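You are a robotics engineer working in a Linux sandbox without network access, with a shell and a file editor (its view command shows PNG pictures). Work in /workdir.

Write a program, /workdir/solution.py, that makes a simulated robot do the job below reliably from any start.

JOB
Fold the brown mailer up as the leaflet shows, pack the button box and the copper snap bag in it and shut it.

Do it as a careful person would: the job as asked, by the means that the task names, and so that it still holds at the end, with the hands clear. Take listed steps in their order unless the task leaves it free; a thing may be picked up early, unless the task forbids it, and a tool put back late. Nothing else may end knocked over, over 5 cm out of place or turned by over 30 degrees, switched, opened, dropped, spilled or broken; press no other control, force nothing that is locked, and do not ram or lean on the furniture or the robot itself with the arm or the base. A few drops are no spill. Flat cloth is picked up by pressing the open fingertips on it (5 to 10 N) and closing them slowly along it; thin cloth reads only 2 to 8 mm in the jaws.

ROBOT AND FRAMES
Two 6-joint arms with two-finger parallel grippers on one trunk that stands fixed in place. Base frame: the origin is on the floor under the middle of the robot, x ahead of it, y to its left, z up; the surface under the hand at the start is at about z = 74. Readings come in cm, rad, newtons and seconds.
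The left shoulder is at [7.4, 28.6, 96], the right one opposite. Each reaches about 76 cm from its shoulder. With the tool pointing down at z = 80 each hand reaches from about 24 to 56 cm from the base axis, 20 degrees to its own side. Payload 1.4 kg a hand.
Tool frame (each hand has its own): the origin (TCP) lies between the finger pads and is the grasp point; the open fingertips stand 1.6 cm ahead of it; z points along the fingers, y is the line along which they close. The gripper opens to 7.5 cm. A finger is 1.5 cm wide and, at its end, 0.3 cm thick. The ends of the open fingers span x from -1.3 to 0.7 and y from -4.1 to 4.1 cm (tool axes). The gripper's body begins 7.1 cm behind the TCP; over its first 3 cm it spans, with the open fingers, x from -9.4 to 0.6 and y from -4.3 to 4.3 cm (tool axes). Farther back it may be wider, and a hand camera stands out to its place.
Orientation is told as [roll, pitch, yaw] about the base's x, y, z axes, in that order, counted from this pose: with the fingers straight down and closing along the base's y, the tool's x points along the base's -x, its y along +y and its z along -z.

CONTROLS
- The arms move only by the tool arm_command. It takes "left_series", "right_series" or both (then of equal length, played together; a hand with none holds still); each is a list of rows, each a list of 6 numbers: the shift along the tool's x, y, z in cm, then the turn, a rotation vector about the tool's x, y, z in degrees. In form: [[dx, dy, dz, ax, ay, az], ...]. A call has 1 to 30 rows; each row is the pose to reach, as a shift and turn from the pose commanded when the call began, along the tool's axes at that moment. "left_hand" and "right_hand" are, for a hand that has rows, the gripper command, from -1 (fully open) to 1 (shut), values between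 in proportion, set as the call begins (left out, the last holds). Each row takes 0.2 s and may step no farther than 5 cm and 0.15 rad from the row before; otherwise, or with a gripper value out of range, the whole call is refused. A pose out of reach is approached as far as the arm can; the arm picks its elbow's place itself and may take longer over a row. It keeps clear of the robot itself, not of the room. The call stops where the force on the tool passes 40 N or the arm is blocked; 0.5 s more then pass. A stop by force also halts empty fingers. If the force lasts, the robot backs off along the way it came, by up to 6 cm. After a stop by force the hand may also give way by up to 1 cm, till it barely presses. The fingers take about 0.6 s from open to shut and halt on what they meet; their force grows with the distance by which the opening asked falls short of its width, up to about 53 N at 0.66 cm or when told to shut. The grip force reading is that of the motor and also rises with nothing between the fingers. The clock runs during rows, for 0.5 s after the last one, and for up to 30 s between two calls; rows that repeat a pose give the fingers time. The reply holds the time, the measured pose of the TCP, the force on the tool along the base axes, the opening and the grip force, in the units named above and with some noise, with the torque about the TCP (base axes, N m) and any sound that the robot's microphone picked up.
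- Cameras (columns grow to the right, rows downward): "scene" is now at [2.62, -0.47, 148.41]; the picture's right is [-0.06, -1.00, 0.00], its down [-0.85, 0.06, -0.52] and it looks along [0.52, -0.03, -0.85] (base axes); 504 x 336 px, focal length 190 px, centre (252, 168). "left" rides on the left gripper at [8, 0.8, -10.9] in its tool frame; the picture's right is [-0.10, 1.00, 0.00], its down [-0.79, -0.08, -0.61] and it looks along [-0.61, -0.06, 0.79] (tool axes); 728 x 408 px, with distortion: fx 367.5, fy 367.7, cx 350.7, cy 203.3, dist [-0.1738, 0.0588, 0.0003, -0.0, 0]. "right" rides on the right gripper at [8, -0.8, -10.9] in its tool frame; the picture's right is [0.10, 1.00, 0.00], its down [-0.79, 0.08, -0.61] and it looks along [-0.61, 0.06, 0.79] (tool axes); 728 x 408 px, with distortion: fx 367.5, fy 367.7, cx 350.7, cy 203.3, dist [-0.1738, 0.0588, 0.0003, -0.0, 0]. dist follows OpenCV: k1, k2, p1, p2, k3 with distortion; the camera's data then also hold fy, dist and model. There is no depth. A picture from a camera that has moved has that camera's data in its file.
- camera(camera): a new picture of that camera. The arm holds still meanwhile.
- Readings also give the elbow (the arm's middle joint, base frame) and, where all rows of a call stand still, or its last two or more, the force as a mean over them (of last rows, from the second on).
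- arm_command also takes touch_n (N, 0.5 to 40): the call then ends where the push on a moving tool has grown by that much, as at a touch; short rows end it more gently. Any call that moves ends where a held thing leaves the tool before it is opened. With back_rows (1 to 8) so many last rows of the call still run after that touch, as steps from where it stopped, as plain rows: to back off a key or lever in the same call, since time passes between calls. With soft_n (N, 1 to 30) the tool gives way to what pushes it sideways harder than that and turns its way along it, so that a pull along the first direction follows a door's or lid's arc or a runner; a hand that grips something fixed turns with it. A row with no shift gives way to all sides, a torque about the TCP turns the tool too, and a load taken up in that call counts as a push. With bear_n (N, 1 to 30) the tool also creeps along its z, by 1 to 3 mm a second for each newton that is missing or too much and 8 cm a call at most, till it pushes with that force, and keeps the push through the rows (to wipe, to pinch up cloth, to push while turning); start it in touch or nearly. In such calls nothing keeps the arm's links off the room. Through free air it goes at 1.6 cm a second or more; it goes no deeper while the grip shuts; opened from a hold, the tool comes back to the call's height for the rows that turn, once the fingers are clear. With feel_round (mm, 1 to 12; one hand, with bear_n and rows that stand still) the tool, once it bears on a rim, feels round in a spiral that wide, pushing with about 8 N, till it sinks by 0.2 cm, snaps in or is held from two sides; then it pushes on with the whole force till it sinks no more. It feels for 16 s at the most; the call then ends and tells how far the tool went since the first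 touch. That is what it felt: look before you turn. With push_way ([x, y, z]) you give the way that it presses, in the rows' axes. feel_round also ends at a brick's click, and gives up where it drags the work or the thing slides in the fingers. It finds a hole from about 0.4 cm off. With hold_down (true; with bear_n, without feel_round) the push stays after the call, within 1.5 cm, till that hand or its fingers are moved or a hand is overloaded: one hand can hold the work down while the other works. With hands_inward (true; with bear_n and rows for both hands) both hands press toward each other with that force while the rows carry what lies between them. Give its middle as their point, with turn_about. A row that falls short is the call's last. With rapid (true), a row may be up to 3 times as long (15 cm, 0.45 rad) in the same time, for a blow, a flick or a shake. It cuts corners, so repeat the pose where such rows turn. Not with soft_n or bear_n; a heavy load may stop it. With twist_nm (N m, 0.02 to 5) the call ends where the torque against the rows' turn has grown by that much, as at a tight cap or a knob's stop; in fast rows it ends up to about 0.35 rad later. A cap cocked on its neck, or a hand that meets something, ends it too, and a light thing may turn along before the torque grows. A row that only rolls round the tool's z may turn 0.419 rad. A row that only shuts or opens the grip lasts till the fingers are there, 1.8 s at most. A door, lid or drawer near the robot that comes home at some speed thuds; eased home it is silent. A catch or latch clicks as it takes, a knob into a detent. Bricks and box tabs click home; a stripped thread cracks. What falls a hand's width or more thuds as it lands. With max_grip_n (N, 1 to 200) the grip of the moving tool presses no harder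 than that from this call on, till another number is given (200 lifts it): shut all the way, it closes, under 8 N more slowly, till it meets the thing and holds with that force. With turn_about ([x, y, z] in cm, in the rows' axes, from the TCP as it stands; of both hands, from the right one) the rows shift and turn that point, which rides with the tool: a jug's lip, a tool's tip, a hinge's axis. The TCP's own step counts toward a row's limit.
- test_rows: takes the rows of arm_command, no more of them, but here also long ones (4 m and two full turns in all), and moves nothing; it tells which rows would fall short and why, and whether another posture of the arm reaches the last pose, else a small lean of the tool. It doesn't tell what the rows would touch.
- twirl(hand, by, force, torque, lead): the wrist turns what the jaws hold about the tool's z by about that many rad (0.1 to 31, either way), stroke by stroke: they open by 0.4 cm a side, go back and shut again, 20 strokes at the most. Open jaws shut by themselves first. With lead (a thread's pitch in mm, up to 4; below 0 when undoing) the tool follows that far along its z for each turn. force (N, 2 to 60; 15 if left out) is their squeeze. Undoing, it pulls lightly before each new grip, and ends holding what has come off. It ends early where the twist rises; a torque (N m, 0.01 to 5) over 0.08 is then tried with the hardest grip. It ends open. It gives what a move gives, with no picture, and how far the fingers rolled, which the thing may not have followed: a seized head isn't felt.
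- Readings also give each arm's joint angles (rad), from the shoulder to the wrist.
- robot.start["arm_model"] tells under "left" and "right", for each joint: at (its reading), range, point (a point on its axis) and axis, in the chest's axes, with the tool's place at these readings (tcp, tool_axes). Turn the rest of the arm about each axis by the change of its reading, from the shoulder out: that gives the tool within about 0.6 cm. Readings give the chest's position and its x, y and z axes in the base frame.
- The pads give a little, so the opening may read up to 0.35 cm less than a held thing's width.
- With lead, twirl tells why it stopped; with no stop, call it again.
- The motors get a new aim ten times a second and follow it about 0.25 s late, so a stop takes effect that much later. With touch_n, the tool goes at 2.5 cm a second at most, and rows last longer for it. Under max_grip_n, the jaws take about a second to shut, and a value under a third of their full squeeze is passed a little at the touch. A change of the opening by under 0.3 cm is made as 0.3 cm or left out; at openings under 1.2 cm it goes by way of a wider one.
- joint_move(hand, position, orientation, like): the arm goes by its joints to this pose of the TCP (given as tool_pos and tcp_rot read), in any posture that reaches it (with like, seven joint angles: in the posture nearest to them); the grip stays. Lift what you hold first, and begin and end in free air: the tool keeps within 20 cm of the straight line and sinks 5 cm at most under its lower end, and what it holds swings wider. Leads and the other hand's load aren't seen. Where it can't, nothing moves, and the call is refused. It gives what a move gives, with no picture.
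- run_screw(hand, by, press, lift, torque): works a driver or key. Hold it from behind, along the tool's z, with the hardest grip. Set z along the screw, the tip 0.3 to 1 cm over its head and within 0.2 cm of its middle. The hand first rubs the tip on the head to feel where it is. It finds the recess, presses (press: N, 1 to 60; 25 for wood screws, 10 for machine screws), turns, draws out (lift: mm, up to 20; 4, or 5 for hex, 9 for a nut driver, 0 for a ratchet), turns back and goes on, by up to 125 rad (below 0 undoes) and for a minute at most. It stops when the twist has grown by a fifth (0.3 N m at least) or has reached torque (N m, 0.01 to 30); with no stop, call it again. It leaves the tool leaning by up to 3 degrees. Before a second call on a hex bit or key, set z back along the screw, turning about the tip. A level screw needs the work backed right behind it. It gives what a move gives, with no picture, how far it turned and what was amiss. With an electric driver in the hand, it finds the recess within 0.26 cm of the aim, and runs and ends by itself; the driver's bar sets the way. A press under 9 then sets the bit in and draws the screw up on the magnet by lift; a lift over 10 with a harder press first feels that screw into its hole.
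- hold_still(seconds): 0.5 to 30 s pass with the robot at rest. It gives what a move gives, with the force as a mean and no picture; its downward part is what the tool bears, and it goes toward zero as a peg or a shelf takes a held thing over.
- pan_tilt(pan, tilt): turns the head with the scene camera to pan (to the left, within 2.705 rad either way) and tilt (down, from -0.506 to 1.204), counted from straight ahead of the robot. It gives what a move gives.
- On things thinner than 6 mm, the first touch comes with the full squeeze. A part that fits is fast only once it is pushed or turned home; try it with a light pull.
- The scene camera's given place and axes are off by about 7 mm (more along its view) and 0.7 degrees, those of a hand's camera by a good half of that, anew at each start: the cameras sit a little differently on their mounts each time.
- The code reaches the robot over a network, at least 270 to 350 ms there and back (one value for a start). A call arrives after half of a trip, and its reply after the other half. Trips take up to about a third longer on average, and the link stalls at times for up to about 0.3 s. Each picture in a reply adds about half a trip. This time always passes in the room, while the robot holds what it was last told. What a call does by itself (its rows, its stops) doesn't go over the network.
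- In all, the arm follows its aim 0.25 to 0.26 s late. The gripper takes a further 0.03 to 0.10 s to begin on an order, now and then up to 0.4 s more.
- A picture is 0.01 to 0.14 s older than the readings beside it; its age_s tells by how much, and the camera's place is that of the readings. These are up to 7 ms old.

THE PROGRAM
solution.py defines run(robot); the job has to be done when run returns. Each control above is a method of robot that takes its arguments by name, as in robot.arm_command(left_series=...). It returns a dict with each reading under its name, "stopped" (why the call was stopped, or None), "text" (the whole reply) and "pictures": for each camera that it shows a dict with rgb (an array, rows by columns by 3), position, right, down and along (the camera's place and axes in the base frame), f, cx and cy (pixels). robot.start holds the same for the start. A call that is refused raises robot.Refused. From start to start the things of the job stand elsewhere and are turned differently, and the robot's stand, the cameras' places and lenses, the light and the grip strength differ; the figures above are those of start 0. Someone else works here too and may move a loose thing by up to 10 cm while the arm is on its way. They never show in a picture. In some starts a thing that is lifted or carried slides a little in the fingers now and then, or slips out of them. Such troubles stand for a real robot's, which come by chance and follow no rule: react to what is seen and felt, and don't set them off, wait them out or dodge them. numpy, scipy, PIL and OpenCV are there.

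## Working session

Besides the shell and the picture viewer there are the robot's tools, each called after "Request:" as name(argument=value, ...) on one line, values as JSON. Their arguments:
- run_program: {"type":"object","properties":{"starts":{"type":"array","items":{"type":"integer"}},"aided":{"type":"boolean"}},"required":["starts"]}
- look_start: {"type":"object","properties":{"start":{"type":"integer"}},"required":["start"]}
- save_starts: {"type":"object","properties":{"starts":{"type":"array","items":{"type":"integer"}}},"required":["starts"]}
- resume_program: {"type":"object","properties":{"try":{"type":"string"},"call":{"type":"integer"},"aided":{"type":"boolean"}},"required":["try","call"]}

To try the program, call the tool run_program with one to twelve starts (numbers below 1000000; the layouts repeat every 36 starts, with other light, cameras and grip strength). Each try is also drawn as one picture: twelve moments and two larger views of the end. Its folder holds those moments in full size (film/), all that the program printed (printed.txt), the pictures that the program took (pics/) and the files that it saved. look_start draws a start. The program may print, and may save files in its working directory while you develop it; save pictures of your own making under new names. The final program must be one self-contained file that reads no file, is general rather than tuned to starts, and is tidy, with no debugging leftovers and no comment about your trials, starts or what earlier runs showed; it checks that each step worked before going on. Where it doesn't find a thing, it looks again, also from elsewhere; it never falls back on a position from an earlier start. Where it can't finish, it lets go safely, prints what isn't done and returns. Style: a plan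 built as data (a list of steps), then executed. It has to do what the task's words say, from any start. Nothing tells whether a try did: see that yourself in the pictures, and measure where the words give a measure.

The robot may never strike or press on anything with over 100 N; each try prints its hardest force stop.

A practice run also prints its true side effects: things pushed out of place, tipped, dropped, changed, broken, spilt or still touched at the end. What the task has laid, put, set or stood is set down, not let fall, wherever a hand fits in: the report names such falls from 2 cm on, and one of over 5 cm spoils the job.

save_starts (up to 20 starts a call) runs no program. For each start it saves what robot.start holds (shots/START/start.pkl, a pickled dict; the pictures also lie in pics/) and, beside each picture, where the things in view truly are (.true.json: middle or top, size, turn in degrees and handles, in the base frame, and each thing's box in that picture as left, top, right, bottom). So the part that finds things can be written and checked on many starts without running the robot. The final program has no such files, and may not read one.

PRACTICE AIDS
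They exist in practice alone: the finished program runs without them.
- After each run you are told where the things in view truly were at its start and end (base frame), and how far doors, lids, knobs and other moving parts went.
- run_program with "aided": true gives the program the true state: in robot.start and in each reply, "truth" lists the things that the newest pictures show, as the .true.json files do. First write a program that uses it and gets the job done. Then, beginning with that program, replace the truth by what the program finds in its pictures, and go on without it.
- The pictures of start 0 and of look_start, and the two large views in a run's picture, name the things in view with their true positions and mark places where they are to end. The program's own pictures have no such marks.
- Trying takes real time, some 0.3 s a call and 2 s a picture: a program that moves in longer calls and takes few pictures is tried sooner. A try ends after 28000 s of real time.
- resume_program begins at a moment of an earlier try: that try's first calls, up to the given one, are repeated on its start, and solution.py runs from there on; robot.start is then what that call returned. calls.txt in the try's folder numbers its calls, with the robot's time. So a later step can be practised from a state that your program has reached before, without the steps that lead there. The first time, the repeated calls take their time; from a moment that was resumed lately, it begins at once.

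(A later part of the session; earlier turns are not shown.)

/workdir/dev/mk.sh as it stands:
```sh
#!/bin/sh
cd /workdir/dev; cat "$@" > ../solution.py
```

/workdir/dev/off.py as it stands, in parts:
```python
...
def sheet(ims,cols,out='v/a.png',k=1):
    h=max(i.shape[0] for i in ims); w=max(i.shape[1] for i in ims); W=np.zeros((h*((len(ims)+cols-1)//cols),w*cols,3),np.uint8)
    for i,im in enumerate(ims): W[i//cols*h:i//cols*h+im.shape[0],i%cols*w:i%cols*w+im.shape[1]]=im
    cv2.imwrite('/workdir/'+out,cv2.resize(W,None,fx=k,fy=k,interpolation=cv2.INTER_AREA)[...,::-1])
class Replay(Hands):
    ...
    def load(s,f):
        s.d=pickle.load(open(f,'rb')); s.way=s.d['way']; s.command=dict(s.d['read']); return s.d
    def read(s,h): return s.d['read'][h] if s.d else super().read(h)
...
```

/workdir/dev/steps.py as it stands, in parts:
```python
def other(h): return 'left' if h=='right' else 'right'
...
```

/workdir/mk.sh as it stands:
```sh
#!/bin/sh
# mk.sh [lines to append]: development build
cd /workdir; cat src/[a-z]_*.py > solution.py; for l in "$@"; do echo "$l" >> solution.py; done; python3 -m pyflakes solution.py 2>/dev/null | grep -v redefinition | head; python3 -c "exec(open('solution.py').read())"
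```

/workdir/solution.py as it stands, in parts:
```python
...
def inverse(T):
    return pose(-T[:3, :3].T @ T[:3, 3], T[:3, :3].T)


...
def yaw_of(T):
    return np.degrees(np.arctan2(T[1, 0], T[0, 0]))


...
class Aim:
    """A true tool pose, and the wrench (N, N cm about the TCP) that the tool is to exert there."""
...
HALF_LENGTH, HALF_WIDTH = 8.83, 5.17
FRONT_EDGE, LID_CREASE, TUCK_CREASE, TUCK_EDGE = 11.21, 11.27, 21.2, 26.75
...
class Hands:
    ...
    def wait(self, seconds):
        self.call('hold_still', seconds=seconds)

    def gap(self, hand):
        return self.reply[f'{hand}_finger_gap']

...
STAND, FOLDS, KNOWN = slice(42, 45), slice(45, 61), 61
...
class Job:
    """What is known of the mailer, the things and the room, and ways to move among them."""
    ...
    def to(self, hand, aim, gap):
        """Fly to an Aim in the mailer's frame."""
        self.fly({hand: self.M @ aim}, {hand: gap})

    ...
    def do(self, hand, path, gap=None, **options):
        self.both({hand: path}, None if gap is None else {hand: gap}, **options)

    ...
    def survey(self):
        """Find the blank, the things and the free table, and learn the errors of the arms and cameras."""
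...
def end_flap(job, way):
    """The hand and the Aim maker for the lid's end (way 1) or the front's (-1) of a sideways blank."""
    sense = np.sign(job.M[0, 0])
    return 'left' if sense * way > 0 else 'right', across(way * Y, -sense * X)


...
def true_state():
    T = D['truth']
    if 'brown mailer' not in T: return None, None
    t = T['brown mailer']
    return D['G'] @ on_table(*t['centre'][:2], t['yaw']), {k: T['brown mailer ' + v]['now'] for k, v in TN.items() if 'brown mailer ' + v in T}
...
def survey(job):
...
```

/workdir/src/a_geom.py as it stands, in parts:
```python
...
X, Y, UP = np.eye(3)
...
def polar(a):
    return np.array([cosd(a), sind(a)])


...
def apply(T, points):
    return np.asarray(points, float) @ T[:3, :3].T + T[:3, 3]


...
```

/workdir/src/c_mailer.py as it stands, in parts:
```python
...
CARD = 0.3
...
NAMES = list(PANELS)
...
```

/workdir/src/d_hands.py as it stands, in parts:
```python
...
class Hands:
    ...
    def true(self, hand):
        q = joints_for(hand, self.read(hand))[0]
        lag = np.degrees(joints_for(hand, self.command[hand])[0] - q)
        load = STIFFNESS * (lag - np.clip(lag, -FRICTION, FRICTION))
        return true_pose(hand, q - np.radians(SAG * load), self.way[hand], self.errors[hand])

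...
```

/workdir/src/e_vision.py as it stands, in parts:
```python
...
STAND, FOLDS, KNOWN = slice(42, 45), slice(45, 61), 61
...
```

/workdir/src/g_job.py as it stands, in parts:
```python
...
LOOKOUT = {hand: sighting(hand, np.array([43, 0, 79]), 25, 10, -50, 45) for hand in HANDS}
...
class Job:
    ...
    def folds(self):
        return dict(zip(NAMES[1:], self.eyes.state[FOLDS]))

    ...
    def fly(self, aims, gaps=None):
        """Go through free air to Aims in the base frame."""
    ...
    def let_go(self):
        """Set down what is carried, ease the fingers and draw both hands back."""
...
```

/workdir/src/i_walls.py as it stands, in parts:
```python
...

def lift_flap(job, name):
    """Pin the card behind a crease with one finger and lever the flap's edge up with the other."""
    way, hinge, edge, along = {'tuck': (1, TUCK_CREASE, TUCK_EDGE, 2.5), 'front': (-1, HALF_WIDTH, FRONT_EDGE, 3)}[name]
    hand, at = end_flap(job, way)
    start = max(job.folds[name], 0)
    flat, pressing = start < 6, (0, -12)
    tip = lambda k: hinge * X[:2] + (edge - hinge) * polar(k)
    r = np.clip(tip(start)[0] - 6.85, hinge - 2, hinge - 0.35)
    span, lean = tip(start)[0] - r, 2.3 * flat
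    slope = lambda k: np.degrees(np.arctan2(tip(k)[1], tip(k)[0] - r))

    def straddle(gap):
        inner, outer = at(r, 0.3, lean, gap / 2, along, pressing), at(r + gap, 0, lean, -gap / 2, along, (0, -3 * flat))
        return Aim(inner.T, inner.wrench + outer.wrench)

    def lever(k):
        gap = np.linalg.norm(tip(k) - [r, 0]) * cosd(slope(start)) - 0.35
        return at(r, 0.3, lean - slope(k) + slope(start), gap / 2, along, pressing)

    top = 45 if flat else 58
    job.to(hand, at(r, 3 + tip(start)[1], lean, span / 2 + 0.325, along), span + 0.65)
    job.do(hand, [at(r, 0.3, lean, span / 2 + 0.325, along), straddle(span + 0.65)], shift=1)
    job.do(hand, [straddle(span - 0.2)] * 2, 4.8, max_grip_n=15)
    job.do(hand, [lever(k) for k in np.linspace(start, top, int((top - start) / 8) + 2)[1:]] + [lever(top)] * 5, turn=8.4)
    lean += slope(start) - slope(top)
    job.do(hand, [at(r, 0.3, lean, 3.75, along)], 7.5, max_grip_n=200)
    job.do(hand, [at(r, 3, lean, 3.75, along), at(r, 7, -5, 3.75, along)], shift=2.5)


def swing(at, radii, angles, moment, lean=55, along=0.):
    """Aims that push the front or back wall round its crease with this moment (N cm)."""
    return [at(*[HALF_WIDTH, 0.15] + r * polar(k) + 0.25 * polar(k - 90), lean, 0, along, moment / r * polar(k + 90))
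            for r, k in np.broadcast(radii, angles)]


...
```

```bash
cd /workdir && sed -n '/^# move the copper/,$p' runs/077_start0/log.txt | cut -c1-190 | head -40; echo;  sed -n '/^# lay the blank/,$p' runs/077_start31/log.txt | cut -c1-220 | head -90
```

```text
# move the copper snap bag out of the way
21 42 l12 32.2,9.0,11.2 g7.5 F4 |  
   seek copper snap bag left 0.56 43.0,19.7 28 off -0.3,0.2 2
23 46 l10 28.3,7.3,7.2 g7.5 F4 |  
   seek copper snap bag left 0.49 42.8,19.5 26 off -0.4,0.0 -0
25 49 l7 29.5,5.2,0.1 g7.5 F3 |  
26 56 l6 29.7,5.2,0.5 g0.4 F4 | bag=43.5,19.3,75.1,-81.0 
27 58 l1 29.7,5.2,0.5 g0.4 F4 | bag=43.6,19.2,75.1,-81.0 
28 60 l3 29.6,5.2,0.5 g1.8 F1 | bag=43.5,19.5,75.2,-81.0 
29 62 l7 29.0,8.8,9.9 g1.8 F3 | bag=43.6,19.4,75.0,-81.0 
30 63 r1 -5.8,9.5,9.5 g7.5 F4 | bag=43.6,19.3,75.0,-81.0 
31 65 r3 -5.8,9.5,9.5 g7.5 F3 |  
32 67 r7 -9.5,10.8,18.6 g7.5 F3 |  
33 68 hold_still |  
> [33] move copper snap bag o:   the copper snap bag is not in the jaws cpu 2.1
# move the copper snap bag out of the way
34 72 l10 30.0,8.8,10.5 g7.5 F5 |  
   seek copper snap bag left 0.53 43.5,19.3 28 off -0.1,0.0 109
36 76 l10 28.0,6.7,7.3 g7.5 F4 |  
   seek copper snap bag left 0.46 43.2,19.5 28 off -0.4,0.2 109
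38 80 l7 29.2,4.8,0.2 g7.5 F6 |  
39 86 l6 29.5,4.7,0.4 g0.4 F3 | bag=43.9,19.0,75.0,-81.0 
40 88 l1 29.6,4.7,0.4 g0.4 F4 | bag=43.9,19.1,75.1,-81.0 
41 90 l3 29.4,4.6,0.5 g2.0 F0 | bag=43.9,19.3,75.1,-81.0 
42 92 l7 28.8,8.5,9.9 g2.0 F4 | bag=43.9,19.2,75.0,-81.0 
43 93 r1 -9.8,9.9,18.3 g7.5 F2 | bag=44.0,19.1,75.0,-81.0 
44 95 r3 -9.8,9.9,18.3 g7.5 F1 |  
45 97 r7 -12.6,10.8,23.7 g7.5 F6 |   short by 0.5 cm
46 98 hold_still |  
> [46] move copper snap bag o:   the copper snap bag is not in the jaws cpu 2.1
# move the copper snap bag out of the way
47 102 l10 29.7,8.3,10.5 g7.5 F6 |  
   seek copper snap bag left 0.50 43.8,19.2 30 off -0.2,0.1 111
49 105 l11 27.5,6.3,7.2 g7.5 F6 |  
   seek copper snap bag left 0.44 43.5,19.2 32 off -0.5,0.1 113
51 109 l7 29.0,4.4,0.2 g7.5 F5 | bag=44.0,19.2,75.0,-81.0 
52 115 l6 29.1,4.4,0.4 g0.4 F2 | bag=44.2,18.7,75.0,-81.0 
53 117 l1 29.1,4.3,0.5 g0.3 F3 |  
54 118 l3 29.1,4.2,0.4 g1.8 F3 | bag=44.2,18.8,75.1,-81.0 
55 121 l7 28.4,8.2,10.0 g1.8 F4 |  

# lay the blank sideways
35 77 l30 -8.7,23.0,4.0 g0.0 F1 r30 -0.4,-19.6,6.2 g0.0 F2 |  
36 78 l4 -9.8,22.6,3.8 g0.0 F2 r4 0.2,-12.8,3.7 g0.0 F9 |  
37 82 l12 -9.5,21.9,-0.4 g0.0 F6 r12 -0.4,-11.8,-0.1 g0.0 F11 |  
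38 84 l5 -10.7,17.7,-0.1 g0.0 F6 r5 -4.9,-15.0,0.1 g0.0 F6 | M=44.3,6.9,14.0 
39 86 l5 -12.4,14.3,-0.1 g0.0 F9 r5 -8.6,-18.5,0.2 g0.0 F6 | M=42.9,2.7,11.0 
40 88 l5 -13.7,10.8,-0.0 g0.0 F10 r5 -13.1,-21.6,0.2 g0.0 F6 | M=44.5,0.6,17.0 
41 90 l6 -9.5,23.2,5.4 g0.0 F2 r6 -0.2,-13.3,5.5 g0.0 F3 | M=44.5,0.5,17.0 
42 93 l12 -8.2,24.2,27.2 g0.0 F3 r12 -8.2,-12.4,27.2 g0.0 F2 |  
46 97 hold_still |  
> [46] lay blank sideways:  moved 8.2,4.3,17.4  cpu 0.9
# lay the blank sideways
47 101 l15 -8.6,22.6,3.1 g0.0 F2 r15 16.7,-7.9,2.6 g0.0 F10 |  
48 104 l11 -7.1,19.4,-0.0 g0.0 F3 r11 14.5,-6.5,0.1 g0.0 F9 | M=45.3,-0.1,17.0 
49 106 l5 -7.5,19.1,0.2 g0.0 F8 r5 10.8,-7.4,0.3 g0.0 F9 | M=42.6,-0.6,12.0 
50 108 l5 -7.9,18.8,0.2 g0.0 F6 r5 7.3,-9.5,0.1 g0.0 F4 | M=40.5,-1.9,7.0 
51 110 l5 -8.5,18.1,0.2 g0.0 F8 r5 4.4,-11.4,0.1 g0.0 F6 | M=38.6,-3.4,2.0 
52 112 l6 -9.8,23.4,5.5 g0.0 F2 r6 15.5,-7.6,5.3 g0.0 F2 | M=38.2,-3.2,2.0 
53 116 l12 -8.3,24.0,27.4 g0.0 F3 r12 -8.6,-12.1,26.9 g0.0 F5 |  
57 119 hold_still |  
> [57] lay blank sideways:  moved 0.4,2.8,2.4  cpu 0.9
# lift the tuck flap
58 122 l10 -1.8,24.2,1.5 g7.5 F2 |  
59 124 l7 -2.5,23.9,-0.4 g7.5 F19 |  
60 126 l2 -2.7,23.5,-0.1 g6.5 F15 | M=38.2,-3.0,2.0 
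61 129 l11 -2.8,23.8,2.6 g4.9 F11 | tu=6 
62 130 l3 -2.7,23.8,3.0 g7.5 F4 |  
63 133 l8 -2.2,22.4,7.4 g7.5 F6 |  
64 136 l10 -7.3,21.7,27.1 g0.0 F3 r10 -7.6,-15.0,26.0 g0.0 F2 |  
68 139 hold_still |  
> [68] lift tuck flap: 6 moved 0.0,0.2,-0.0  cpu 0.4
# lift the tuck flap
69 142 l10 -1.6,24.3,2.2 g7.5 F3 |  
70 145 l8 -2.6,24.1,-0.4 g7.5 F17 |  
71 146 l2 -2.9,23.6,-0.1 g6.3 F17 | M=38.2,-2.8,2.0 
72 149 l10 -2.9,24.3,2.2 g4.9 F12 | tu=7 M=38.2,-3.0,2.0 
73 151 l3 -2.5,23.8,2.8 g7.5 F6 |  
74 153 l7 -2.5,22.8,7.5 g7.5 F2 |  
75 156 l10 -7.3,21.5,27.2 g0.0 F4 r10 -7.6,-15.2,26.0 g0.0 F2 |  
79 159 hold_still |  
> [79] lift tuck flap: 7 moved -0.0,-0.0,-0.0  cpu 0.4
# lift the tuck flap
80 162 l10 -1.7,24.4,2.3 g7.5 F3 |  
81 164 l7 -2.8,23.9,-0.2 g7.5 F14 |  
82 166 l2 -3.1,23.6,0.1 g6.0 F12 | tu=8 M=38.2,-2.8,2.0 
83 169 l12 -3.1,24.3,3.4 g5.0 F14 | tu=51 M=38.2,-2.9,2.0 
84 171 l3 -2.9,23.7,3.9 g7.5 F7 | tu=23 
85 174 l9 -2.0,22.2,7.6 g7.5 F6 |  
86 177 l10 -7.2,21.4,27.0 g0.0 F4 r10 -7.7,-15.3,26.0 g0.0 F3 |  
90 180 hold_still |  
> [90] lift tuck flap: 23 moved 0.0,0.1,-0.0  cpu 0.4
# lift the front wall
91 183 r11 -1.8,-8.6,1.1 g7.5 F5 |  
92 186 r7 -3.1,-8.2,-0.1 g7.5 F20 |  
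93 188 r2 -3.3,-7.8,0.2 g6.6 F19 | M=38.3,-3.0,2.0 
94 191 r11 -3.7,-8.5,3.2 g4.9 F13 | fr=3 M=38.3,-2.9,2.0 
95 192 r3 -3.4,-8.3,3.4 g7.5 F3 |  
96 195 r8 -2.4,-6.6,7.5 g7.5 F7 |  
97 198 l12 -5.7,21.8,26.3 g0.0 F2 r12 -8.8,-14.7,27.1 g0.0 F5 |  
101 202 hold_still |  
> [101] lift front wall: 3 moved 0.1,-0.0,-0.0  cpu 0.4
# lift the front wall
102 205 r11 -2.0,-8.5,1.3 g7.5 F3 |  
103 207 r8 -3.1,-8.3,-0.1 g7.5 F20 |  
104 208 r2 -3.3,-7.9,0.5 g6.9 F1 | M=38.3,-3.0,2.0 stopped in row 2 (right hand): the force on the tool passed 
105 210 r1 -3.2,-8.0,0.2 g6.9 F4 |  
106 212 r3 -3.1,-8.1,0.3 g7.5 F1 | M=38.3,-2.9,2.0 
107 214 r7 -3.8,-8.3,10.5 g7.5 F1 |  
108 218 l11 -5.8,21.8,26.3 g0.0 F1 r11 -8.8,-14.7,26.8 g0.0 F5 |  
112 221 hold_still |  
> [112] lift front wall: 3 moved -0.0,-0.0,-0.0 stopped in row 2 (right hand): the force on the tool passed its limit at 40 N (the readings are from after the stop); the commanded pose is now the measured one cpu 0.3
# lift the front wall
113 224 r11 -1.8,-8.5,1.5 g7.5 F1 |  
114 226 r8 -3.0,-8.4,-0.1 g7.5 F20 |  
115 228 r2 -3.3,-7.9,0.2 g6.5 F20 | M=38.3,-3.0,2.0 
116 231 r11 -3.6,-8.5,3.0 g4.8 F14 | fr=7 M=38.3,-2.8,2.0 
117 232 r3 -3.4,-8.5,3.2 g7.5 F6 | M=38.3,-2.9,2.0 
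118 235 r8 -2.6,-7.0,7.3 g7.5 F7 |  
119 238 l12 -5.8,21.8,26.3 g0.0 F1 r12 -8.8,-14.6,27.0 g0.0 F2 |  
123 242 hold_still |  
> [123] lift front wall: 7 moved -0.0,-0.0,-0.0  cpu 0.4
# lift the front wall
124 245 r11 -1.8,-8.4,1.9 g7.5 F4 |  
125 247 r7 -3.0,-8.2,0.1 g7.5 F17 |  
126 248 r2 -3.3,-7.9,0.4 g6.6 F13 | fr=8 Lou=1 M=38.3,-3.0,2.0 
127 252 r12 -2.9,-7.9,3.6 g4.8 F27 | fr=6 Lou=0 Rou=1 M=38.9,-2.0,3.0 
128 253 r3 -1.5,-6.2,3.4 g6.9 F8 | fr=7 Rou=0 Rfrea=1 M=39.7,-0.8,5.0 stopped in row 2 (right hand): the force on the tool passed 
129 254 r1 -2.2,-6.7,2.5 g5.3 F11 | fr=6 M=39.6,-0.9,5.0 
130 256 r3 -2.1,-7.3,3.2 g7.5 F2 | fr=4 ba=-1 
131 257 r7 -2.0,-7.3,3.3 g7.5 F5 |   short by 1.6 cm
```

```bash
cd /workdir && ls runs/077_start0 runs/077_start0/film runs/077_start0/pics | head -120; grep -n "" runs/077_start0/calls.txt | sed -n 24,34p | cut -c1-400
```

```text
runs/077_start0:
calls.txt
film
film.png
log.txt
p001_scene.pkl
p002_left.pkl
p003_right.pkl
p004_left.pkl
p005_right.pkl
p006_left.pkl
p007_right.pkl
p008_left.pkl
p009_right.pkl
p010_left.pkl
p011_right.pkl
p012_left.pkl
p013_left.pkl
p014_left.pkl
p015_left.pkl
p016_left.pkl
p017_left.pkl
p018_left.pkl
p019_left.pkl
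pics
printed.txt
solution.py
steps.txt

runs/077_start0/film:
00_0s.png
01_10s.png
02_22s.png
03_35s.png
04_49s.png
05_62s.png
06_76s.png
07_92s.png
08_105s.png
09_122s.png
10_140s.png
11_152s.png

runs/077_start0/pics:
000_left.json
000_left.png
000_right.json
000_right.png
000_scene.json
000_scene.png
004_scene.json
004_scene.png
006_left.json
006_left.png
008_right.json
008_right.png
010_left.json
010_left.png
012_right.json
012_right.png
015_left.json
015_left.png
016_right.json
016_right.png
019_left.json
019_left.png
020_right.json
020_right.png
023_left.json
023_left.png
024_right.json
024_right.png
028_left.json
028_left.png
030_left.json
030_left.png
045_left.json
045_left.png
048_left.json
048_left.png
062_left.json
062_left.png
065_left.json
065_left.png
075_left.json
075_left.png
078_left.json
078_left.png
24:24 46.4 s camera
25:25 49.3 s arm_command
26:26 56.2 s arm_command
27:27 57.8 s arm_command
28:28 59.8 s arm_command
29:29 62.1 s arm_command
30:30 63.2 s arm_command
31:31 64.7 s arm_command
32:32 67.0 s arm_command
33:33 68.3 s hold_still
34:34 72.0 s arm_command
```

View /workdir/runs/077_start0/film.png

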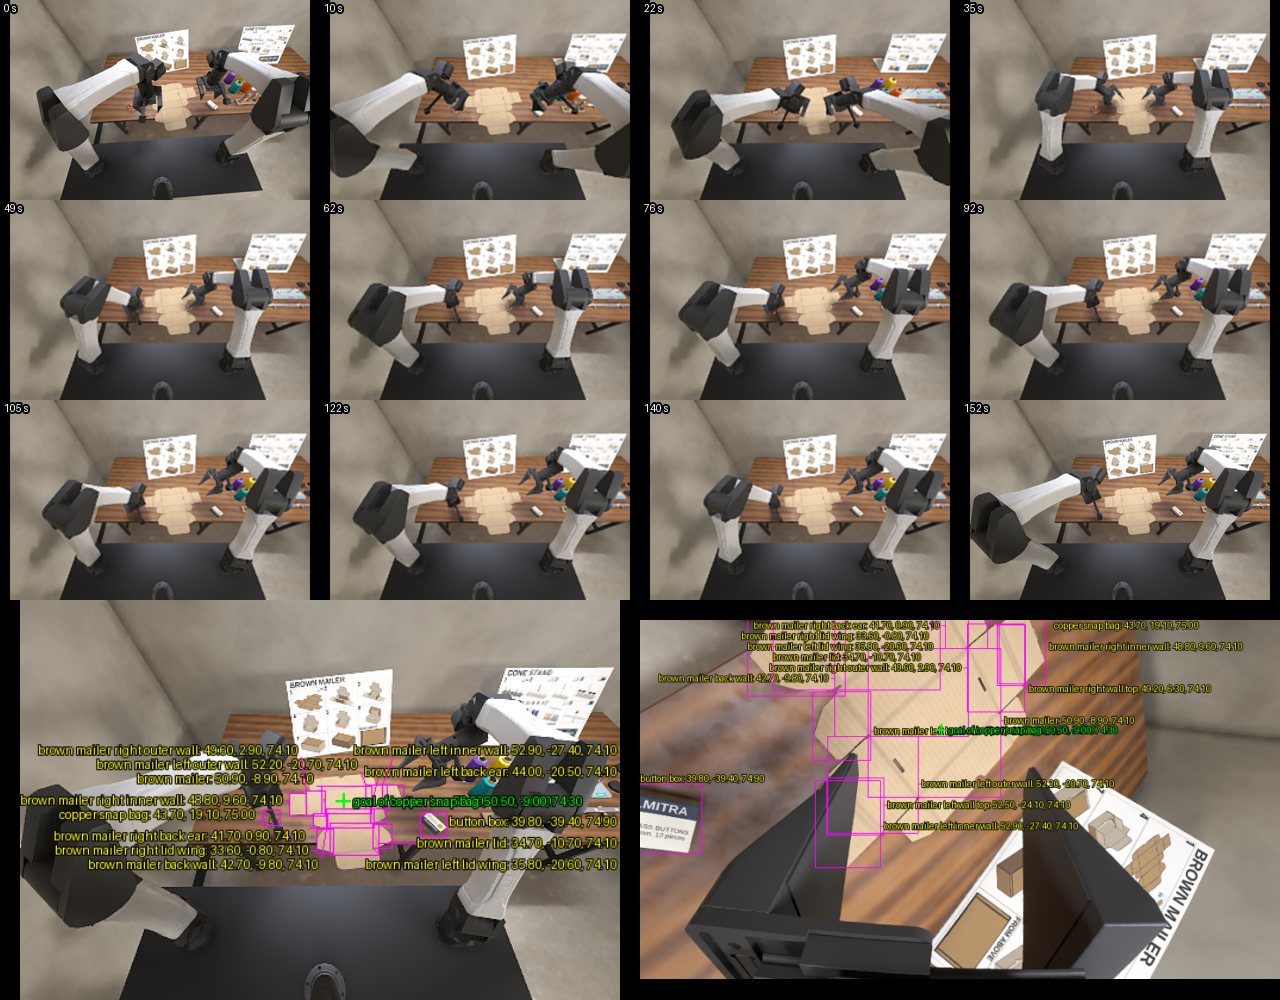

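```bash
cd /workdir && python3 -c "
exec(open('dev/off.py').read())
ims=[cv2.imread(f)[::-1,::-1,::-1] for f in ['runs/077_start0/pics/%03d_left.png'%k for k in (28,30,45,48)]]
sheet(ims,2)
"; python3 - <<'E'
import pickle
d=pickle.load(open('/workdir/runs/077_start0/p014_left.pkl','rb'))
print(d['truth']['copper snap bag'])
d=pickle.load(open('/workdir/runs/077_start0/p012_left.pkl','rb'))
print(d['truth']['copper snap bag'])
E
```

```text
{'name': 'copper snap bag', 'centre': [43.0, 19.7, 75.0], 'corners': [[40.7, 15.6, 75.3], [47.6, 19.0, 75.5], [45.2, 24.0, 74.9], [38.6, 20.6, 75.1]], 'top_z': 76.3}
{'name': 'copper snap bag', 'centre': [42.7, 19.9, 74.9], 'size': [5.1, 8.8, 1.7], 'yaw': -64.0, 'tilt': 1, 'foot_top_z': [73.9, 75.8]}
```

View /workdir/v/a.png

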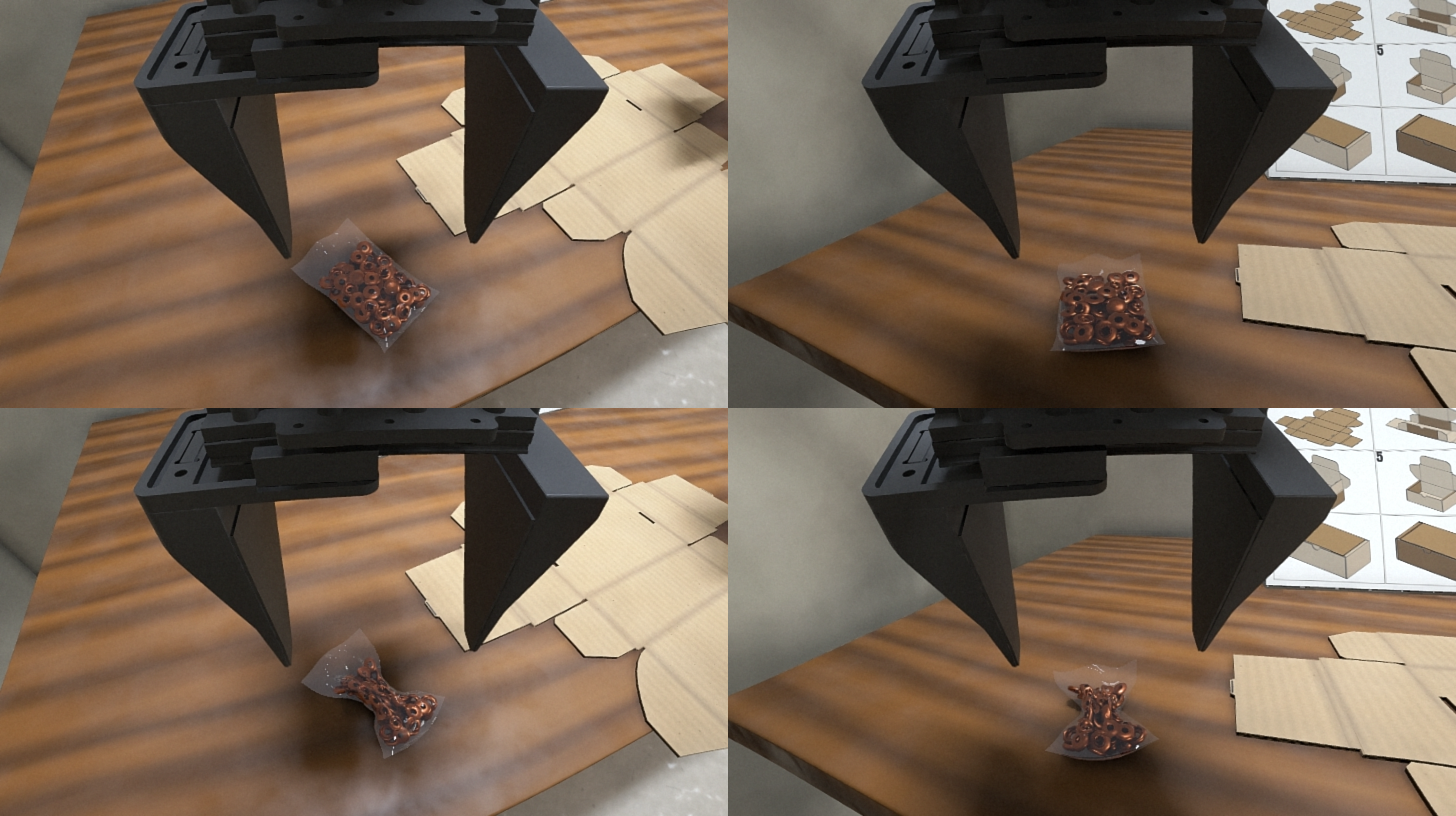

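```bash
cd /workdir && cat > x.sh <<'E'
#!/bin/sh
# x.sh file: development build with an experiment appended
cd /workdir; ./mk.sh; cat "$1" >> solution.py
cat >> solution.py <<'F'
def run(robot):
    job = Job(robot); job.survey()
    try: experiment(job)
    except Exception: print(traceback.format_exc()[-500:])
F
python3 -c "exec(open('solution.py').read())"
E
chmod +x x.sh; cat > dev/x1.py <<'E'
def experiment(job):
    name='tuck'
    way, hinge, edge, along = {'tuck': (1, TUCK_CREASE, TUCK_EDGE, 2.5), 'front': (-1, HALF_WIDTH, FRONT_EDGE, 3)}[name]
    hand, at = end_flap(job, way)
    H=job.hands
    for F,P in ((4,12),(6,12),(8,12),(11,12),(8,18)):
        M,_=true_state(); job.eyes.state[STAND]=*M[:2,3],yaw_of(M)
        r=edge-6.85; span=6.85; lean=2.3
        def straddle(gap):
            inner, outer = at(r, 0.3, lean, gap / 2, along, (0,-P)), at(r + gap, 0, lean, -gap / 2, along, (0, -3))
            return Aim(inner.T, inner.wrench + outer.wrench)
        job.to(hand, at(r, 3, lean, span / 2 + 0.325, along), 7.5)
        job.do(hand, [at(r, 0.3, lean, span / 2 + 0.325, along), straddle(7.5)], shift=1)
        t=H.reply['t']; o=[]
        job.do(hand, [straddle(span - 0.2)] * 2, 4.8, max_grip_n=F)
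        for k in range(5):
            M2,Fo=true_state()
            o.append(f"{H.reply['t']-t:.1f}s g{H.gap(hand):.2f} f{H.reply[hand+'_grasp_force']:.1f} m{(inverse(M)@M2)[1,3]:.1f} {Fo[name]:.0f}")
            H.wait(0.5)
        print(F,P,' | '.join(o))
        job.do(hand,[at(r, 0.3, lean, 3.75, along)]*2,7.5,max_grip_n=200)
        job.do(hand,[at(r, 3, lean, 3.75, along)])
E
./x.sh dev/x1.py
```

```text
(no output)
```

Request:
resume_program(try="077_start31", call=57, aided=true)

```text
start 31: the program ran to its end; ended at 196 s after 50 calls; force stops 0; side effects: none; picture: runs/078_start31/film.png
truly, at the start (base frame, cm): brown mailer middle [46.1, 10.5, 74.1], turned 17.0 degrees; button box middle [44.4, -37.6, 74.9], turned -140.0 degrees; brown mailer inside top [46.0, 10.9, 74.3], turned 17.0 degrees; copper snap bag middle [41.7, 44.8, 74.9], turned 41.0 degrees; knurled mast rod middle [31.5, -51.0, 81.0], turned -90.0 degrees; plain mast rod middle [31.5, -56.5, 81.0], turned -90.0 degrees; teal thread cone middle [41.5, -49.2, 79.6], turned 120.0 degrees; peg block middle [31.5, -56.0, 75.2], turned -90.0 degrees; brown mailer left lid wing middle [31.8, 23.1, 74.1], turned to 0.0 degrees (shut 90.0, open 0.0); orange thread cone middle [41.5, -58.5, 79.6], turned -20.0 degrees; brown mailer left back ear middle [33.5, 15.0, 74.1], turned to 0.0 degrees (shut 90.0, open 0.0); black thumb nut middle [31.5, -61.5, 76.1], turned -90.0 degrees; brown mailer lid middle [41.3, 26.0, 74.1], turned to -0.0 degrees (shut 90.0, open 0.0); brown mailer tuck flap middle [39.1, 33.3, 74.1], turned to -0.0 degrees (shut 90.0, open 0.0); purple thread cone middle [51.0, -49.2, 79.6], turned 50.0 degrees; brown mailer back wall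 middle [43.7, 18.3, 74.1], turned to -0.0 degrees (shut 90.0, open 0.0)
truly, at the end (base frame, cm): brown mailer middle [38.4, -3.0, 74.2], turned 2.0 degrees; button box middle [45.7, -38.0, 74.9], turned 166.0 degrees; brown mailer inside top [38.4, -2.6, 74.3], turned 2.0 degrees; copper snap bag middle [41.7, 44.8, 74.9], turned 41.0 degrees; brown mailer tuck flap middle [37.6, 20.9, 74.2], turned to 1.4 degrees (shut 90.0, open 0.0); brown mailer lid middle [37.8, 13.3, 74.2], turned to 0.0 degrees (shut 90.0, open 0.0); brown mailer left lid wing middle [27.9, 12.9, 74.2], turned to 0.1 degrees (shut 90.0, open 0.0); brown mailer right lid wing middle [47.7, 13.6, 74.2], turned to 0.3 degrees (shut 90.0, open 0.0); brown mailer back wall middle [38.1, 5.2, 74.2], turned to -0.0 degrees (shut 90.0, open 0.0); brown mailer left back ear middle [27.4, 4.7, 74.2], turned to 0.1 degrees (shut 90.0, open 0.0); brown mailer right back ear middle [48.8, 5.4, 74.2], turned to 0.2 degrees (shut 90.0, open 0.0); brown mailer left outer wall middle [26.5, -3.4, 74.2], turned to 0.0 degrees (shut 90.0, open 0.0); brown mailer left wall top middle [23.1, -3.5, 74.2], turned to 0.0 degrees (shut 90.0, open 0.0); brown mailer right outer wall middle [50.3, -2.6, 74.2], turned to -0.0 degrees (shut 90.0, open 0.0); brown mailer left front ear middle [27.9, -11.4, 74.2], turned to 0.0 degrees (shut 90.0, open 0.0); brown mailer left inner wall middle [19.8, -3.6, 74.2], turned to 0.0 degrees (shut 90.0, open 0.0)
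truly, parts that move: brown mailer left lid wing turns from 90 (shut) to 0 (open) degrees: 0 at the start, 0 to 0.1 on the way, 0.1 at the end; brown mailer left back ear turns from 90 (shut) to 0 (open) degrees: 0 at the start, 0 to 0.1 on the way, 0.1 at the end; brown mailer lid turns from 90 (shut) to 0 (open) degrees: -0 at the start, -0 to -0 on the way, 0 at the end; brown mailer tuck flap turns from 90 (shut) to 0 (open) degrees: -0 at the start, -0 to 1.5 on the way, 1.4 at the end; brown mailer back wall turns from 90 (shut) to 0 (open) degrees: -0 at the start, -0 to 0.1 on the way, -0 at the end; brown mailer right lid wing turns from 90 (shut) to 0 (open) degrees: 0 at the start, 0 to 0.3 on the way, 0.3 at the end; brown mailer left front ear turns from 90 (shut) to 0 (open) degrees: -0 at the start, -0 to -0 on the way, 0 at the end; brown mailer left inner wall turns from 90 (shut) to 0 (open) degrees: -0 at the start, -0 to -0 on the way, 0 at the end
4 12 1.4s g6.56 f0.1 m0.2 0 | 2.8s g6.20 f8.3 m0.2 1 | 4.1s g6.20 f8.0 m0.2 1 | 5.5s g6.20 f8.2 m0.2 1 | 6.9s g6.20 f8.2 m0.2 1
6 12 1.3s g6.40 f4.0 m0.2 1 | 2.7s g6.40 f3.3 m0.2 1 | 4.1s g6.40 f3.8 m0.2 1 | 5.5s g6.40 f3.4 m0.2 1 | 6.9s g6.40 f3.0 m0.2 1
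8 12 1.5s g6.34 f14.0 m0.3 1 | 2.9s g6.09 f9.0 m0.3 1 | 4.3s g6.09 f8.8 m0.3 1 | 5.8s g6.09 f8.6 m0.3 1 | 7.3s g6.09 f8.9 m0.3 1
11 12 1.3s g6.38 f3.4 m0.2 1 | 2.7s g6.31 f13.8 m0.2 1 | 4.1s g6.31 f13.6 m0.2 1 | 5.5s g6.31 f13.3 m0.2 1 | 6.8s g6.31 f12.7 m0.2 1
8 18 1.4s g6.60 f5.1 m0.2 1 | 2.8s g6.40 f19.6 m0.2 2 | 4.1s g6.42 f6.4 m0.2 2 | 5.5s g6.42 f6.4 m0.2 2 | 6.9s g6.42 f6.4 m0.2 2
```

```bash
cd /workdir && cat > dev/x1.py <<'E'
def experiment(job):
  H=job.hands
  for name in ('front','tuck'):
    way, hinge, edge, along = {'tuck': (1, TUCK_CREASE, TUCK_EDGE, 2.5), 'front': (-1, HALF_WIDTH, FRONT_EDGE, 3)}[name]
    hand, at = end_flap(job, way)
    for F,P in ((6,12),(8,12),(10,12),(12,12),(15,12)):
        M,Fo=true_state(); job.eyes.state[STAND]=*M[:2,3],yaw_of(M); k0=Fo[name]
        r=edge-6.85; span=6.85; lean=2.3
        tip = lambda k: hinge * X[:2] + (edge - hinge) * polar(k)
        slope = lambda k: np.degrees(np.arctan2(tip(k)[1], tip(k)[0] - r))
        def straddle(gap):
            inner, outer = at(r, 0.3, lean, gap / 2, along, (0,-P)), at(r + gap, 0, lean, -gap / 2, along, (0, -3))
            return Aim(inner.T, inner.wrench + outer.wrench)
        def lever(k):
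            gap = np.linalg.norm(tip(k) - [r, 0]) - 0.35
            return at(r, 0.3, lean - slope(k), gap / 2, along, (0,-P))
        job.to(hand, at(r, 3, lean, span / 2 + 0.325, along), 7.5)
        job.do(hand, [at(r, 0.3, lean, span / 2 + 0.325, along), straddle(7.5)], shift=1)
        o=[]
        def note():
            M2,Fo=true_state(); T=inverse(job.M)@H.true(hand); g=H.gap(hand); tips=sorted([apply(T,[0,s*g/2,1.6]) for s in (1,-1)],key=lambda p:way*p[1])
            o.append(f"g{g:.1f} f{H.reply[hand+'_grasp_force']:.0f} z{H.reply[hand+'_wrist_force'][2]:.0f} in{way*tips[0][1]-hinge:.1f},{tips[0][2]:.1f} out{tips[1][2]:.1f} <{Fo[name]:.0f}>")
        job.do(hand, [straddle(span - 0.2)] * 8, 4.8, max_grip_n=F); note()
        for k in (8,16,24):
            job.do(hand,[lever(k)]*2); note()
        print(name,F,P,f'{k0:.0f}:',' | '.join(o))
        job.do(hand,[lever(0)])
        job.do(hand,[at(r, 0.3, lean, 3.75, along)]*2,7.5,max_grip_n=200)
        job.do(hand,[at(r, 3, lean, 3.75, along),at(r-1.5, 2, 0, 3.75, along),at(r-1.5, 0.3, 0, 3.75, along),at(r+6, 0.3, 0, -3.75, along,(0,-10))])
        H.wait(8)
        job.do(hand,[at(r-1.5, 3, lean, 3.75, along)])
    job.fly(LOOKOUT)
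E
./x.sh dev/x1.py
```

```text
(no output)
```

Request:
resume_program(try="077_start31", call=57, aided=true)

```text
start 31: the program ran to its end; ended at 412 s after 112 calls; force stops 0; side effects: none; picture: runs/079_start31/film.png
truly, at the start (base frame, cm): brown mailer middle [46.1, 10.5, 74.1], turned 17.0 degrees; button box middle [44.4, -37.6, 74.9], turned -140.0 degrees; brown mailer inside top [46.0, 10.9, 74.3], turned 17.0 degrees; copper snap bag middle [41.7, 44.8, 74.9], turned 41.0 degrees; knurled mast rod middle [31.5, -51.0, 81.0], turned -90.0 degrees; plain mast rod middle [31.5, -56.5, 81.0], turned -90.0 degrees; teal thread cone middle [41.5, -49.2, 79.6], turned 120.0 degrees; peg block middle [31.5, -56.0, 75.2], turned -90.0 degrees; brown mailer left lid wing middle [31.8, 23.1, 74.1], turned to 0.0 degrees (shut 90.0, open 0.0); orange thread cone middle [41.5, -58.5, 79.6], turned -20.0 degrees; brown mailer left back ear middle [33.5, 15.0, 74.1], turned to 0.0 degrees (shut 90.0, open 0.0); black thumb nut middle [31.5, -61.5, 76.1], turned -90.0 degrees; brown mailer lid middle [41.3, 26.0, 74.1], turned to -0.0 degrees (shut 90.0, open 0.0); brown mailer tuck flap middle [39.1, 33.3, 74.1], turned to -0.0 degrees (shut 90.0, open 0.0); purple thread cone middle [51.0, -49.2, 79.6], turned 50.0 degrees; brown mailer back wall middle [43.7, 18.3, 74.1], turned to -0.0 degrees (shut 90.0, open 0.0)
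truly, at the end (base frame, cm): brown mailer middle [38.8, -5.2, 74.2], turned 5.0 degrees; button box middle [45.7, -38.0, 74.9], turned 166.0 degrees; brown mailer inside top [38.7, -4.8, 74.3], turned 5.0 degrees; copper snap bag middle [41.7, 44.8, 74.9], turned 41.0 degrees; brown mailer tuck flap middle [36.7, 18.6, 74.5], turned to 8.4 degrees (shut 90.0, open 0.0); brown mailer left front ear middle [28.8, -14.2, 74.4], turned to 0.1 degrees (shut 90.0, open 0.0); brown mailer front wall middle [39.5, -13.3, 74.4], turned to 5.2 degrees (shut 90.0, open 0.0); brown mailer left lid wing middle [27.5, 10.1, 74.2], turned to 0.2 degrees (shut 90.0, open 0.0); brown mailer lid middle [37.4, 11.0, 74.2], turned to -0.0 degrees (shut 90.0, open 0.0); brown mailer left outer wall middle [26.9, -6.3, 74.2], turned to 0.0 degrees (shut 90.0, open 0.0); brown mailer left wall top middle [23.6, -6.5, 74.2], turned to -0.0 degrees (shut 90.0, open 0.0); brown mailer left inner wall middle [20.3, -6.8, 74.1], turned to -0.0 degrees (shut 90.0, open 0.0); brown mailer right lid wing middle [47.3, 11.8, 74.2], turned to 0.3 degrees (shut 90.0, open 0.0); brown mailer back wall middle [38.1, 3.0, 74.2], turned to 0.0 degrees (shut 90.0, open 0.0); brown mailer left back ear middle [27.4, 1.9, 74.2], turned to 0.1 degrees (shut 90.0, open 0.0); brown mailer right front ear middle [50.2, -12.3, 74.4], turned to 0.1 degrees (shut 90.0, open 0.0)
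truly, parts that move: brown mailer left lid wing turns from 90 (shut) to 0 (open) degrees: 0 at the start, 0 to 0.2 on the way, 0.2 at the end; brown mailer left back ear turns from 90 (shut) to 0 (open) degrees: 0 at the start, 0 to 0.1 on the way, 0.1 at the end; brown mailer lid turns from 90 (shut) to 0 (open) degrees: -0 at the start, -1.2 to 0.1 on the way, -0 at the end; brown mailer tuck flap turns from 90 (shut) to 0 (open) degrees: -0 at the start, -0.1 to 29.4 on the way, 8.4 at the end; brown mailer back wall turns from 90 (shut) to 0 (open) degrees: -0 at the start, -0.8 to 0.1 on the way, 0 at the end; brown mailer left front ear turns from 90 (shut) to 0 (open) degrees: 0 at the start, 0 to 0.1 on the way, 0.1 at the end; brown mailer front wall turns from 90 (shut) to 0 (open) degrees: 0 at the start, 0 to 25.9 on the way, 5.2 at the end; brown mailer left outer wall turns from 90 (shut) to 0 (open) degrees: -0 at the start, -0 to 0.5 on the way, 0 at the end
front 6 12 0: g6.5 f6 z18 in-0.5,0.3 out0.1 <1> | g6.5 f5 z14 in-0.6,0.4 out0.9 <8> | g4.7 f0 z13 in-0.2,0.4 out1.4 <0> | g4.7 f0 z13 in-0.2,0.4 out1.9 <0>
front 8 12 0: g6.8 f5 z18 in-0.7,0.4 out0.1 <0> | g6.5 f5 z14 in-0.5,0.4 out1.0 <8> | g5.4 f0 z15 in-0.3,0.4 out1.5 <0> | g4.8 f0 z13 in-0.1,0.4 out2.0 <0>
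front 10 12 0: g6.6 f9 z18 in-0.4,0.3 out0.1 <0> | g6.5 f8 z14 in-0.5,0.4 out0.9 <8> | g6.5 f7 z15 in-0.5,0.4 out1.7 <16> | g5.0 f0 z12 in0.0,0.4 out2.1 <4>
front 12 12 4: g6.7 f12 z18 in-0.5,0.3 out0.1 <4> | g5.8 f8 z14 in0.2,0.4 out1.0 <12> | g5.8 f8 z14 in0.2,0.4 out1.7 <19> | g5.8 f14 z13 in0.1,0.4 out2.4 <26>
front 15 12 5: g6.6 f12 z17 in-0.4,0.4 out0.1 <5> | g6.6 f10 z14 in-0.5,0.4 out1.0 <14> | g5.8 f13 z14 in0.1,0.4 out1.7 <16> | g5.8 f12 z14 in0.1,0.4 out2.4 <23>
tuck 6 12 0: g6.5 f5 z16 in-1.0,0.0 out-0.2 <0> | g6.2 f6 z13 in-0.8,0.1 out0.6 <8> | g4.7 f0 z12 in-0.4,0.1 out1.0 <0> | g4.7 f0 z12 in-0.5,0.2 out1.6 <0>
tuck 8 12 -0: g6.2 f11 z16 in-0.6,0.0 out-0.2 <1> | g6.1 f9 z13 in-0.7,0.1 out0.6 <8> | g6.1 f7 z11 in-0.6,0.1 out1.3 <16> | g4.7 f0 z11 in-0.1,0.2 out1.7 <4>
tuck 10 12 4: g6.5 f7 z16 in-0.9,0.0 out-0.2 <4> | g5.7 f6 z11 in-0.3,0.1 out0.6 <12> | g5.2 f9 z12 in0.2,0.1 out1.2 <18> | g5.2 f8 z11 in0.2,0.2 out1.9 <25>
tuck 12 12 5: g6.5 f7 z15 in-1.0,0.0 out-0.2 <5> | g5.8 f4 z11 in-0.4,0.1 out0.7 <14> | g5.2 f8 z12 in0.1,0.1 out1.2 <20> | g5.1 f11 z11 in0.2,0.2 out1.8 <26>
tuck 15 12 8: g6.2 f11 z14 in-0.8,0.0 out-0.2 <8> | g5.4 f6 z12 in-0.0,0.1 out0.7 <17> | g5.0 f11 z12 in0.3,0.2 out1.2 <23> | g5.0 f12 z10 in0.2,0.2 out1.9 <29>
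```

```bash
cd /workdir && python3 - <<'E'
import re
s=open('src/i_walls.py').read()
a=s.index('def lift_flap'); b=s.index('def swing(')
new='''def lift_flap(job, name):
    """Pin the card behind a crease with one finger and lever the flap's edge up with the other."""
    way, hinge, edge, along = {'tuck': (1, TUCK_CREASE, TUCK_EDGE, 2.5), 'front': (-1, HALF_WIDTH, FRONT_EDGE, 3)}[name]
    hand, at = end_flap(job, way)
    reach, height = (edge - hinge) * polar(max(job.folds[name], 0))
    r, narrowest = hinge + reach - 6.85, reach - 0.1

    def pinning(lean, gap, on_table=0):
        inner, outer = at(r, CARD, lean, gap / 2, along, (0, -12)), at(r + gap, 0, lean, -gap / 2, along, (0, -on_table))
        return Aim(inner.T, inner.wrench + outer.wrench)

    job.to(hand, at(r, 3 + height, 2.3, 3.75, along), 7.5)
    job.do(hand, [at(r, CARD, 2.3, 3.75, along), pinning(2.3, 7.5, 3)], shift=1)
    job.do(hand, [pinning(2.3, 6.6, 3)] * 9, narrowest, max_grip_n=SQUEEZE)
    job.do(hand, [pinning(-42, 6.3)] * 8, turn=8.4)
    job.do(hand, [at(r, CARD, -42, 3.75, along)], 7.5, max_grip_n=200)
    job.do(hand, [at(r, 3, -42, 3.75, along), at(r, 7, -5, 3.75, along)], shift=2.5)


'''
open('src/i_walls.py','w').write(s[:a]+new+s[b:])
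E
cat > dev/x1.py <<'E'
def experiment(job):
  global SQUEEZE
  H=job.hands
  def sync():
      M,Fo=true_state(); job.eyes.state[STAND]=*M[:2,3],yaw_of(M); job.eyes.state[FOLDS]=[Fo.get(k,0) for k in NAMES[1:]]
  for name in ('front','tuck'):
    way, hinge, edge, along = {'tuck': (1, TUCK_CREASE, TUCK_EDGE, 2.5), 'front': (-1, HALF_WIDTH, FRONT_EDGE, 3)}[name]
    hand, at = end_flap(job, way); o=[]
    for SQUEEZE in (15,15,11,200):
        sync(); k0=job.folds[name]; notes=[]
        _do=job.do
        def do(*a,**k):
            _do(*a,**k); notes.append(f"g{H.gap(hand):.1f} f{H.reply[hand+'_grasp_force']:.0f} z{H.reply[hand+'_wrist_force'][2]:.0f} <{true_state()[1][name]:.0f}>")
        job.do=do
        try: lift_flap(job,name)
        except Trouble as t: notes.append(str(t)[:30]); job.let_go()
        job.do=_do; print(name,SQUEEZE,f'{k0:.0f}:',' | '.join(notes[1:3]+notes[-1:])); sync()
        if job.folds[name]>8:
            r=edge-6.85
            job.do(hand,[at(r-1.5, 5, 0, 3.75, along),at(r-1.5, 0.3, 0, 3.75, along),at(r+6, 0.3, 0, -3.75, along,(0,-10))])
            H.wait(25)
            job.do(hand,[at(r-1.5, 3, 0, 3.75, along)])
    job.fly(LOOKOUT)
E
./x.sh dev/x1.py
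```

```text
(no output)
```

Request:
resume_program(try="077_start31", call=57, aided=true)

```text
start 31: the program ran to its end; ended at 362 s after 62 calls; force stops 0; side effects: none; picture: runs/080_start31/film.png
truly, at the start (base frame, cm): brown mailer middle [46.1, 10.5, 74.1], turned 17.0 degrees; button box middle [44.4, -37.6, 74.9], turned -140.0 degrees; brown mailer inside top [46.0, 10.9, 74.3], turned 17.0 degrees; copper snap bag middle [41.7, 44.8, 74.9], turned 41.0 degrees; knurled mast rod middle [31.5, -51.0, 81.0], turned -90.0 degrees; plain mast rod middle [31.5, -56.5, 81.0], turned -90.0 degrees; teal thread cone middle [41.5, -49.2, 79.6], turned 120.0 degrees; peg block middle [31.5, -56.0, 75.2], turned -90.0 degrees; brown mailer left lid wing middle [31.8, 23.1, 74.1], turned to 0.0 degrees (shut 90.0, open 0.0); orange thread cone middle [41.5, -58.5, 79.6], turned -20.0 degrees; brown mailer left back ear middle [33.5, 15.0, 74.1], turned to 0.0 degrees (shut 90.0, open 0.0); black thumb nut middle [31.5, -61.5, 76.1], turned -90.0 degrees; brown mailer lid middle [41.3, 26.0, 74.1], turned to -0.0 degrees (shut 90.0, open 0.0); brown mailer tuck flap middle [39.1, 33.3, 74.1], turned to -0.0 degrees (shut 90.0, open 0.0); purple thread cone middle [51.0, -49.2, 79.6], turned 50.0 degrees; brown mailer back wall middle [43.7, 18.3, 74.1], turned to -0.0 degrees (shut 90.0, open 0.0)
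truly, at the end (base frame, cm): brown mailer middle [38.0, -7.9, 74.2], turned 7.0 degrees; button box middle [45.7, -38.0, 74.9], turned 166.0 degrees; brown mailer inside top [38.0, -7.5, 74.3], turned 7.0 degrees; copper snap bag middle [41.7, 44.8, 74.9], turned 41.0 degrees; brown mailer left back ear middle [26.4, -1.2, 74.2], turned to 0.1 degrees (shut 90.0, open 0.0); brown mailer left outer wall middle [26.2, -9.4, 74.2], turned to 0.0 degrees (shut 90.0, open 0.0); brown mailer back wall middle [37.0, 0.2, 74.2], turned to -0.2 degrees (shut 90.0, open 0.0); brown mailer left wall top middle [22.8, -9.8, 74.2], turned to 0.0 degrees (shut 90.0, open 0.0); brown mailer left front ear middle [28.3, -17.0, 75.2], turned to 0.0 degrees (shut 90.0, open 0.0); brown mailer front wall middle [39.0, -15.9, 75.2], turned to 20.7 degrees (shut 90.0, open 0.0); brown mailer left inner wall middle [19.6, -10.2, 74.2], turned to -0.0 degrees (shut 90.0, open 0.0); brown mailer left lid wing middle [26.2, 7.0, 74.2], turned to 0.1 degrees (shut 90.0, open 0.0); brown mailer tuck flap middle [35.2, 15.8, 74.4], turned to 6.5 degrees (shut 90.0, open 0.0); brown mailer lid middle [36.1, 8.2, 74.2], turned to -0.6 degrees (shut 90.0, open 0.0); brown mailer right back ear middle [47.7, 1.3, 74.2], turned to 0.2 degrees (shut 90.0, open 0.0); brown mailer right outer wall middle [49.8, -6.5, 74.2], turned to 0.0 degrees (shut 90.0, open 0.0)
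truly, parts that move: brown mailer left lid wing turns from 90 (shut) to 0 (open) degrees: 0 at the start, 0 to 0.1 on the way, 0.1 at the end; brown mailer left back ear turns from 90 (shut) to 0 (open) degrees: 0 at the start, 0 to 0.1 on the way, 0.1 at the end; brown mailer lid turns from 90 (shut) to 0 (open) degrees: -0 at the start, -1.8 to -0 on the way, -0.6 at the end; brown mailer tuck flap turns from 90 (shut) to 0 (open) degrees: -0 at the start, -0 to 7.7 on the way, 6.5 at the end; brown mailer back wall turns from 90 (shut) to 0 (open) degrees: -0 at the start, -0.2 to -0 on the way, -0.2 at the end; brown mailer left front ear turns from 90 (shut) to 0 (open) degrees: 0 at the start, 0 to 0 on the way, 0 at the end; brown mailer front wall turns from 90 (shut) to 0 (open) degrees: 0 at the start, 0 to 53.3 on the way, 20.7 at the end; brown mailer left outer wall turns from 90 (shut) to 0 (open) degrees: -0 at the start, -0 to 0.8 on the way, 0 at the end
front 15 0: g6.8 f14 z18 <0> | g6.0 f0 z13 <13> | g7.5 f0 z-1 <13>
front 15 7: g6.7 f14 z18 <7> | g5.9 f0 z14 <20> | g7.5 f0 z-0 <19>
front 11 8: g6.6 f9 z18 <8> | g5.8 f0 z12 <18> | g7.5 f0 z-1 <18>
front 200 8: g6.0 f8 z18 <10> | g5.9 f0 z12 <53> | g7.5 f0 z-2 <25>
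tuck 15 0: g6.3 f12 z16 <1> | g5.7 f0 z14 <8> | g7.5 f0 z-0 <8>
tuck 15 8: g5.4 f1 z24 <7> | g5.3 f0 z12 <1> | g7.5 f0 z-1 <6>
tuck 11 6: g5.5 f0 z24 <6> | g5.4 f0 z12 <1> | g7.5 f0 z-0 <6>
tuck 200 6: g5.4 f0 z24 <6> | g5.4 f0 z11 <1> | g7.5 f0 z-1 <6>
```

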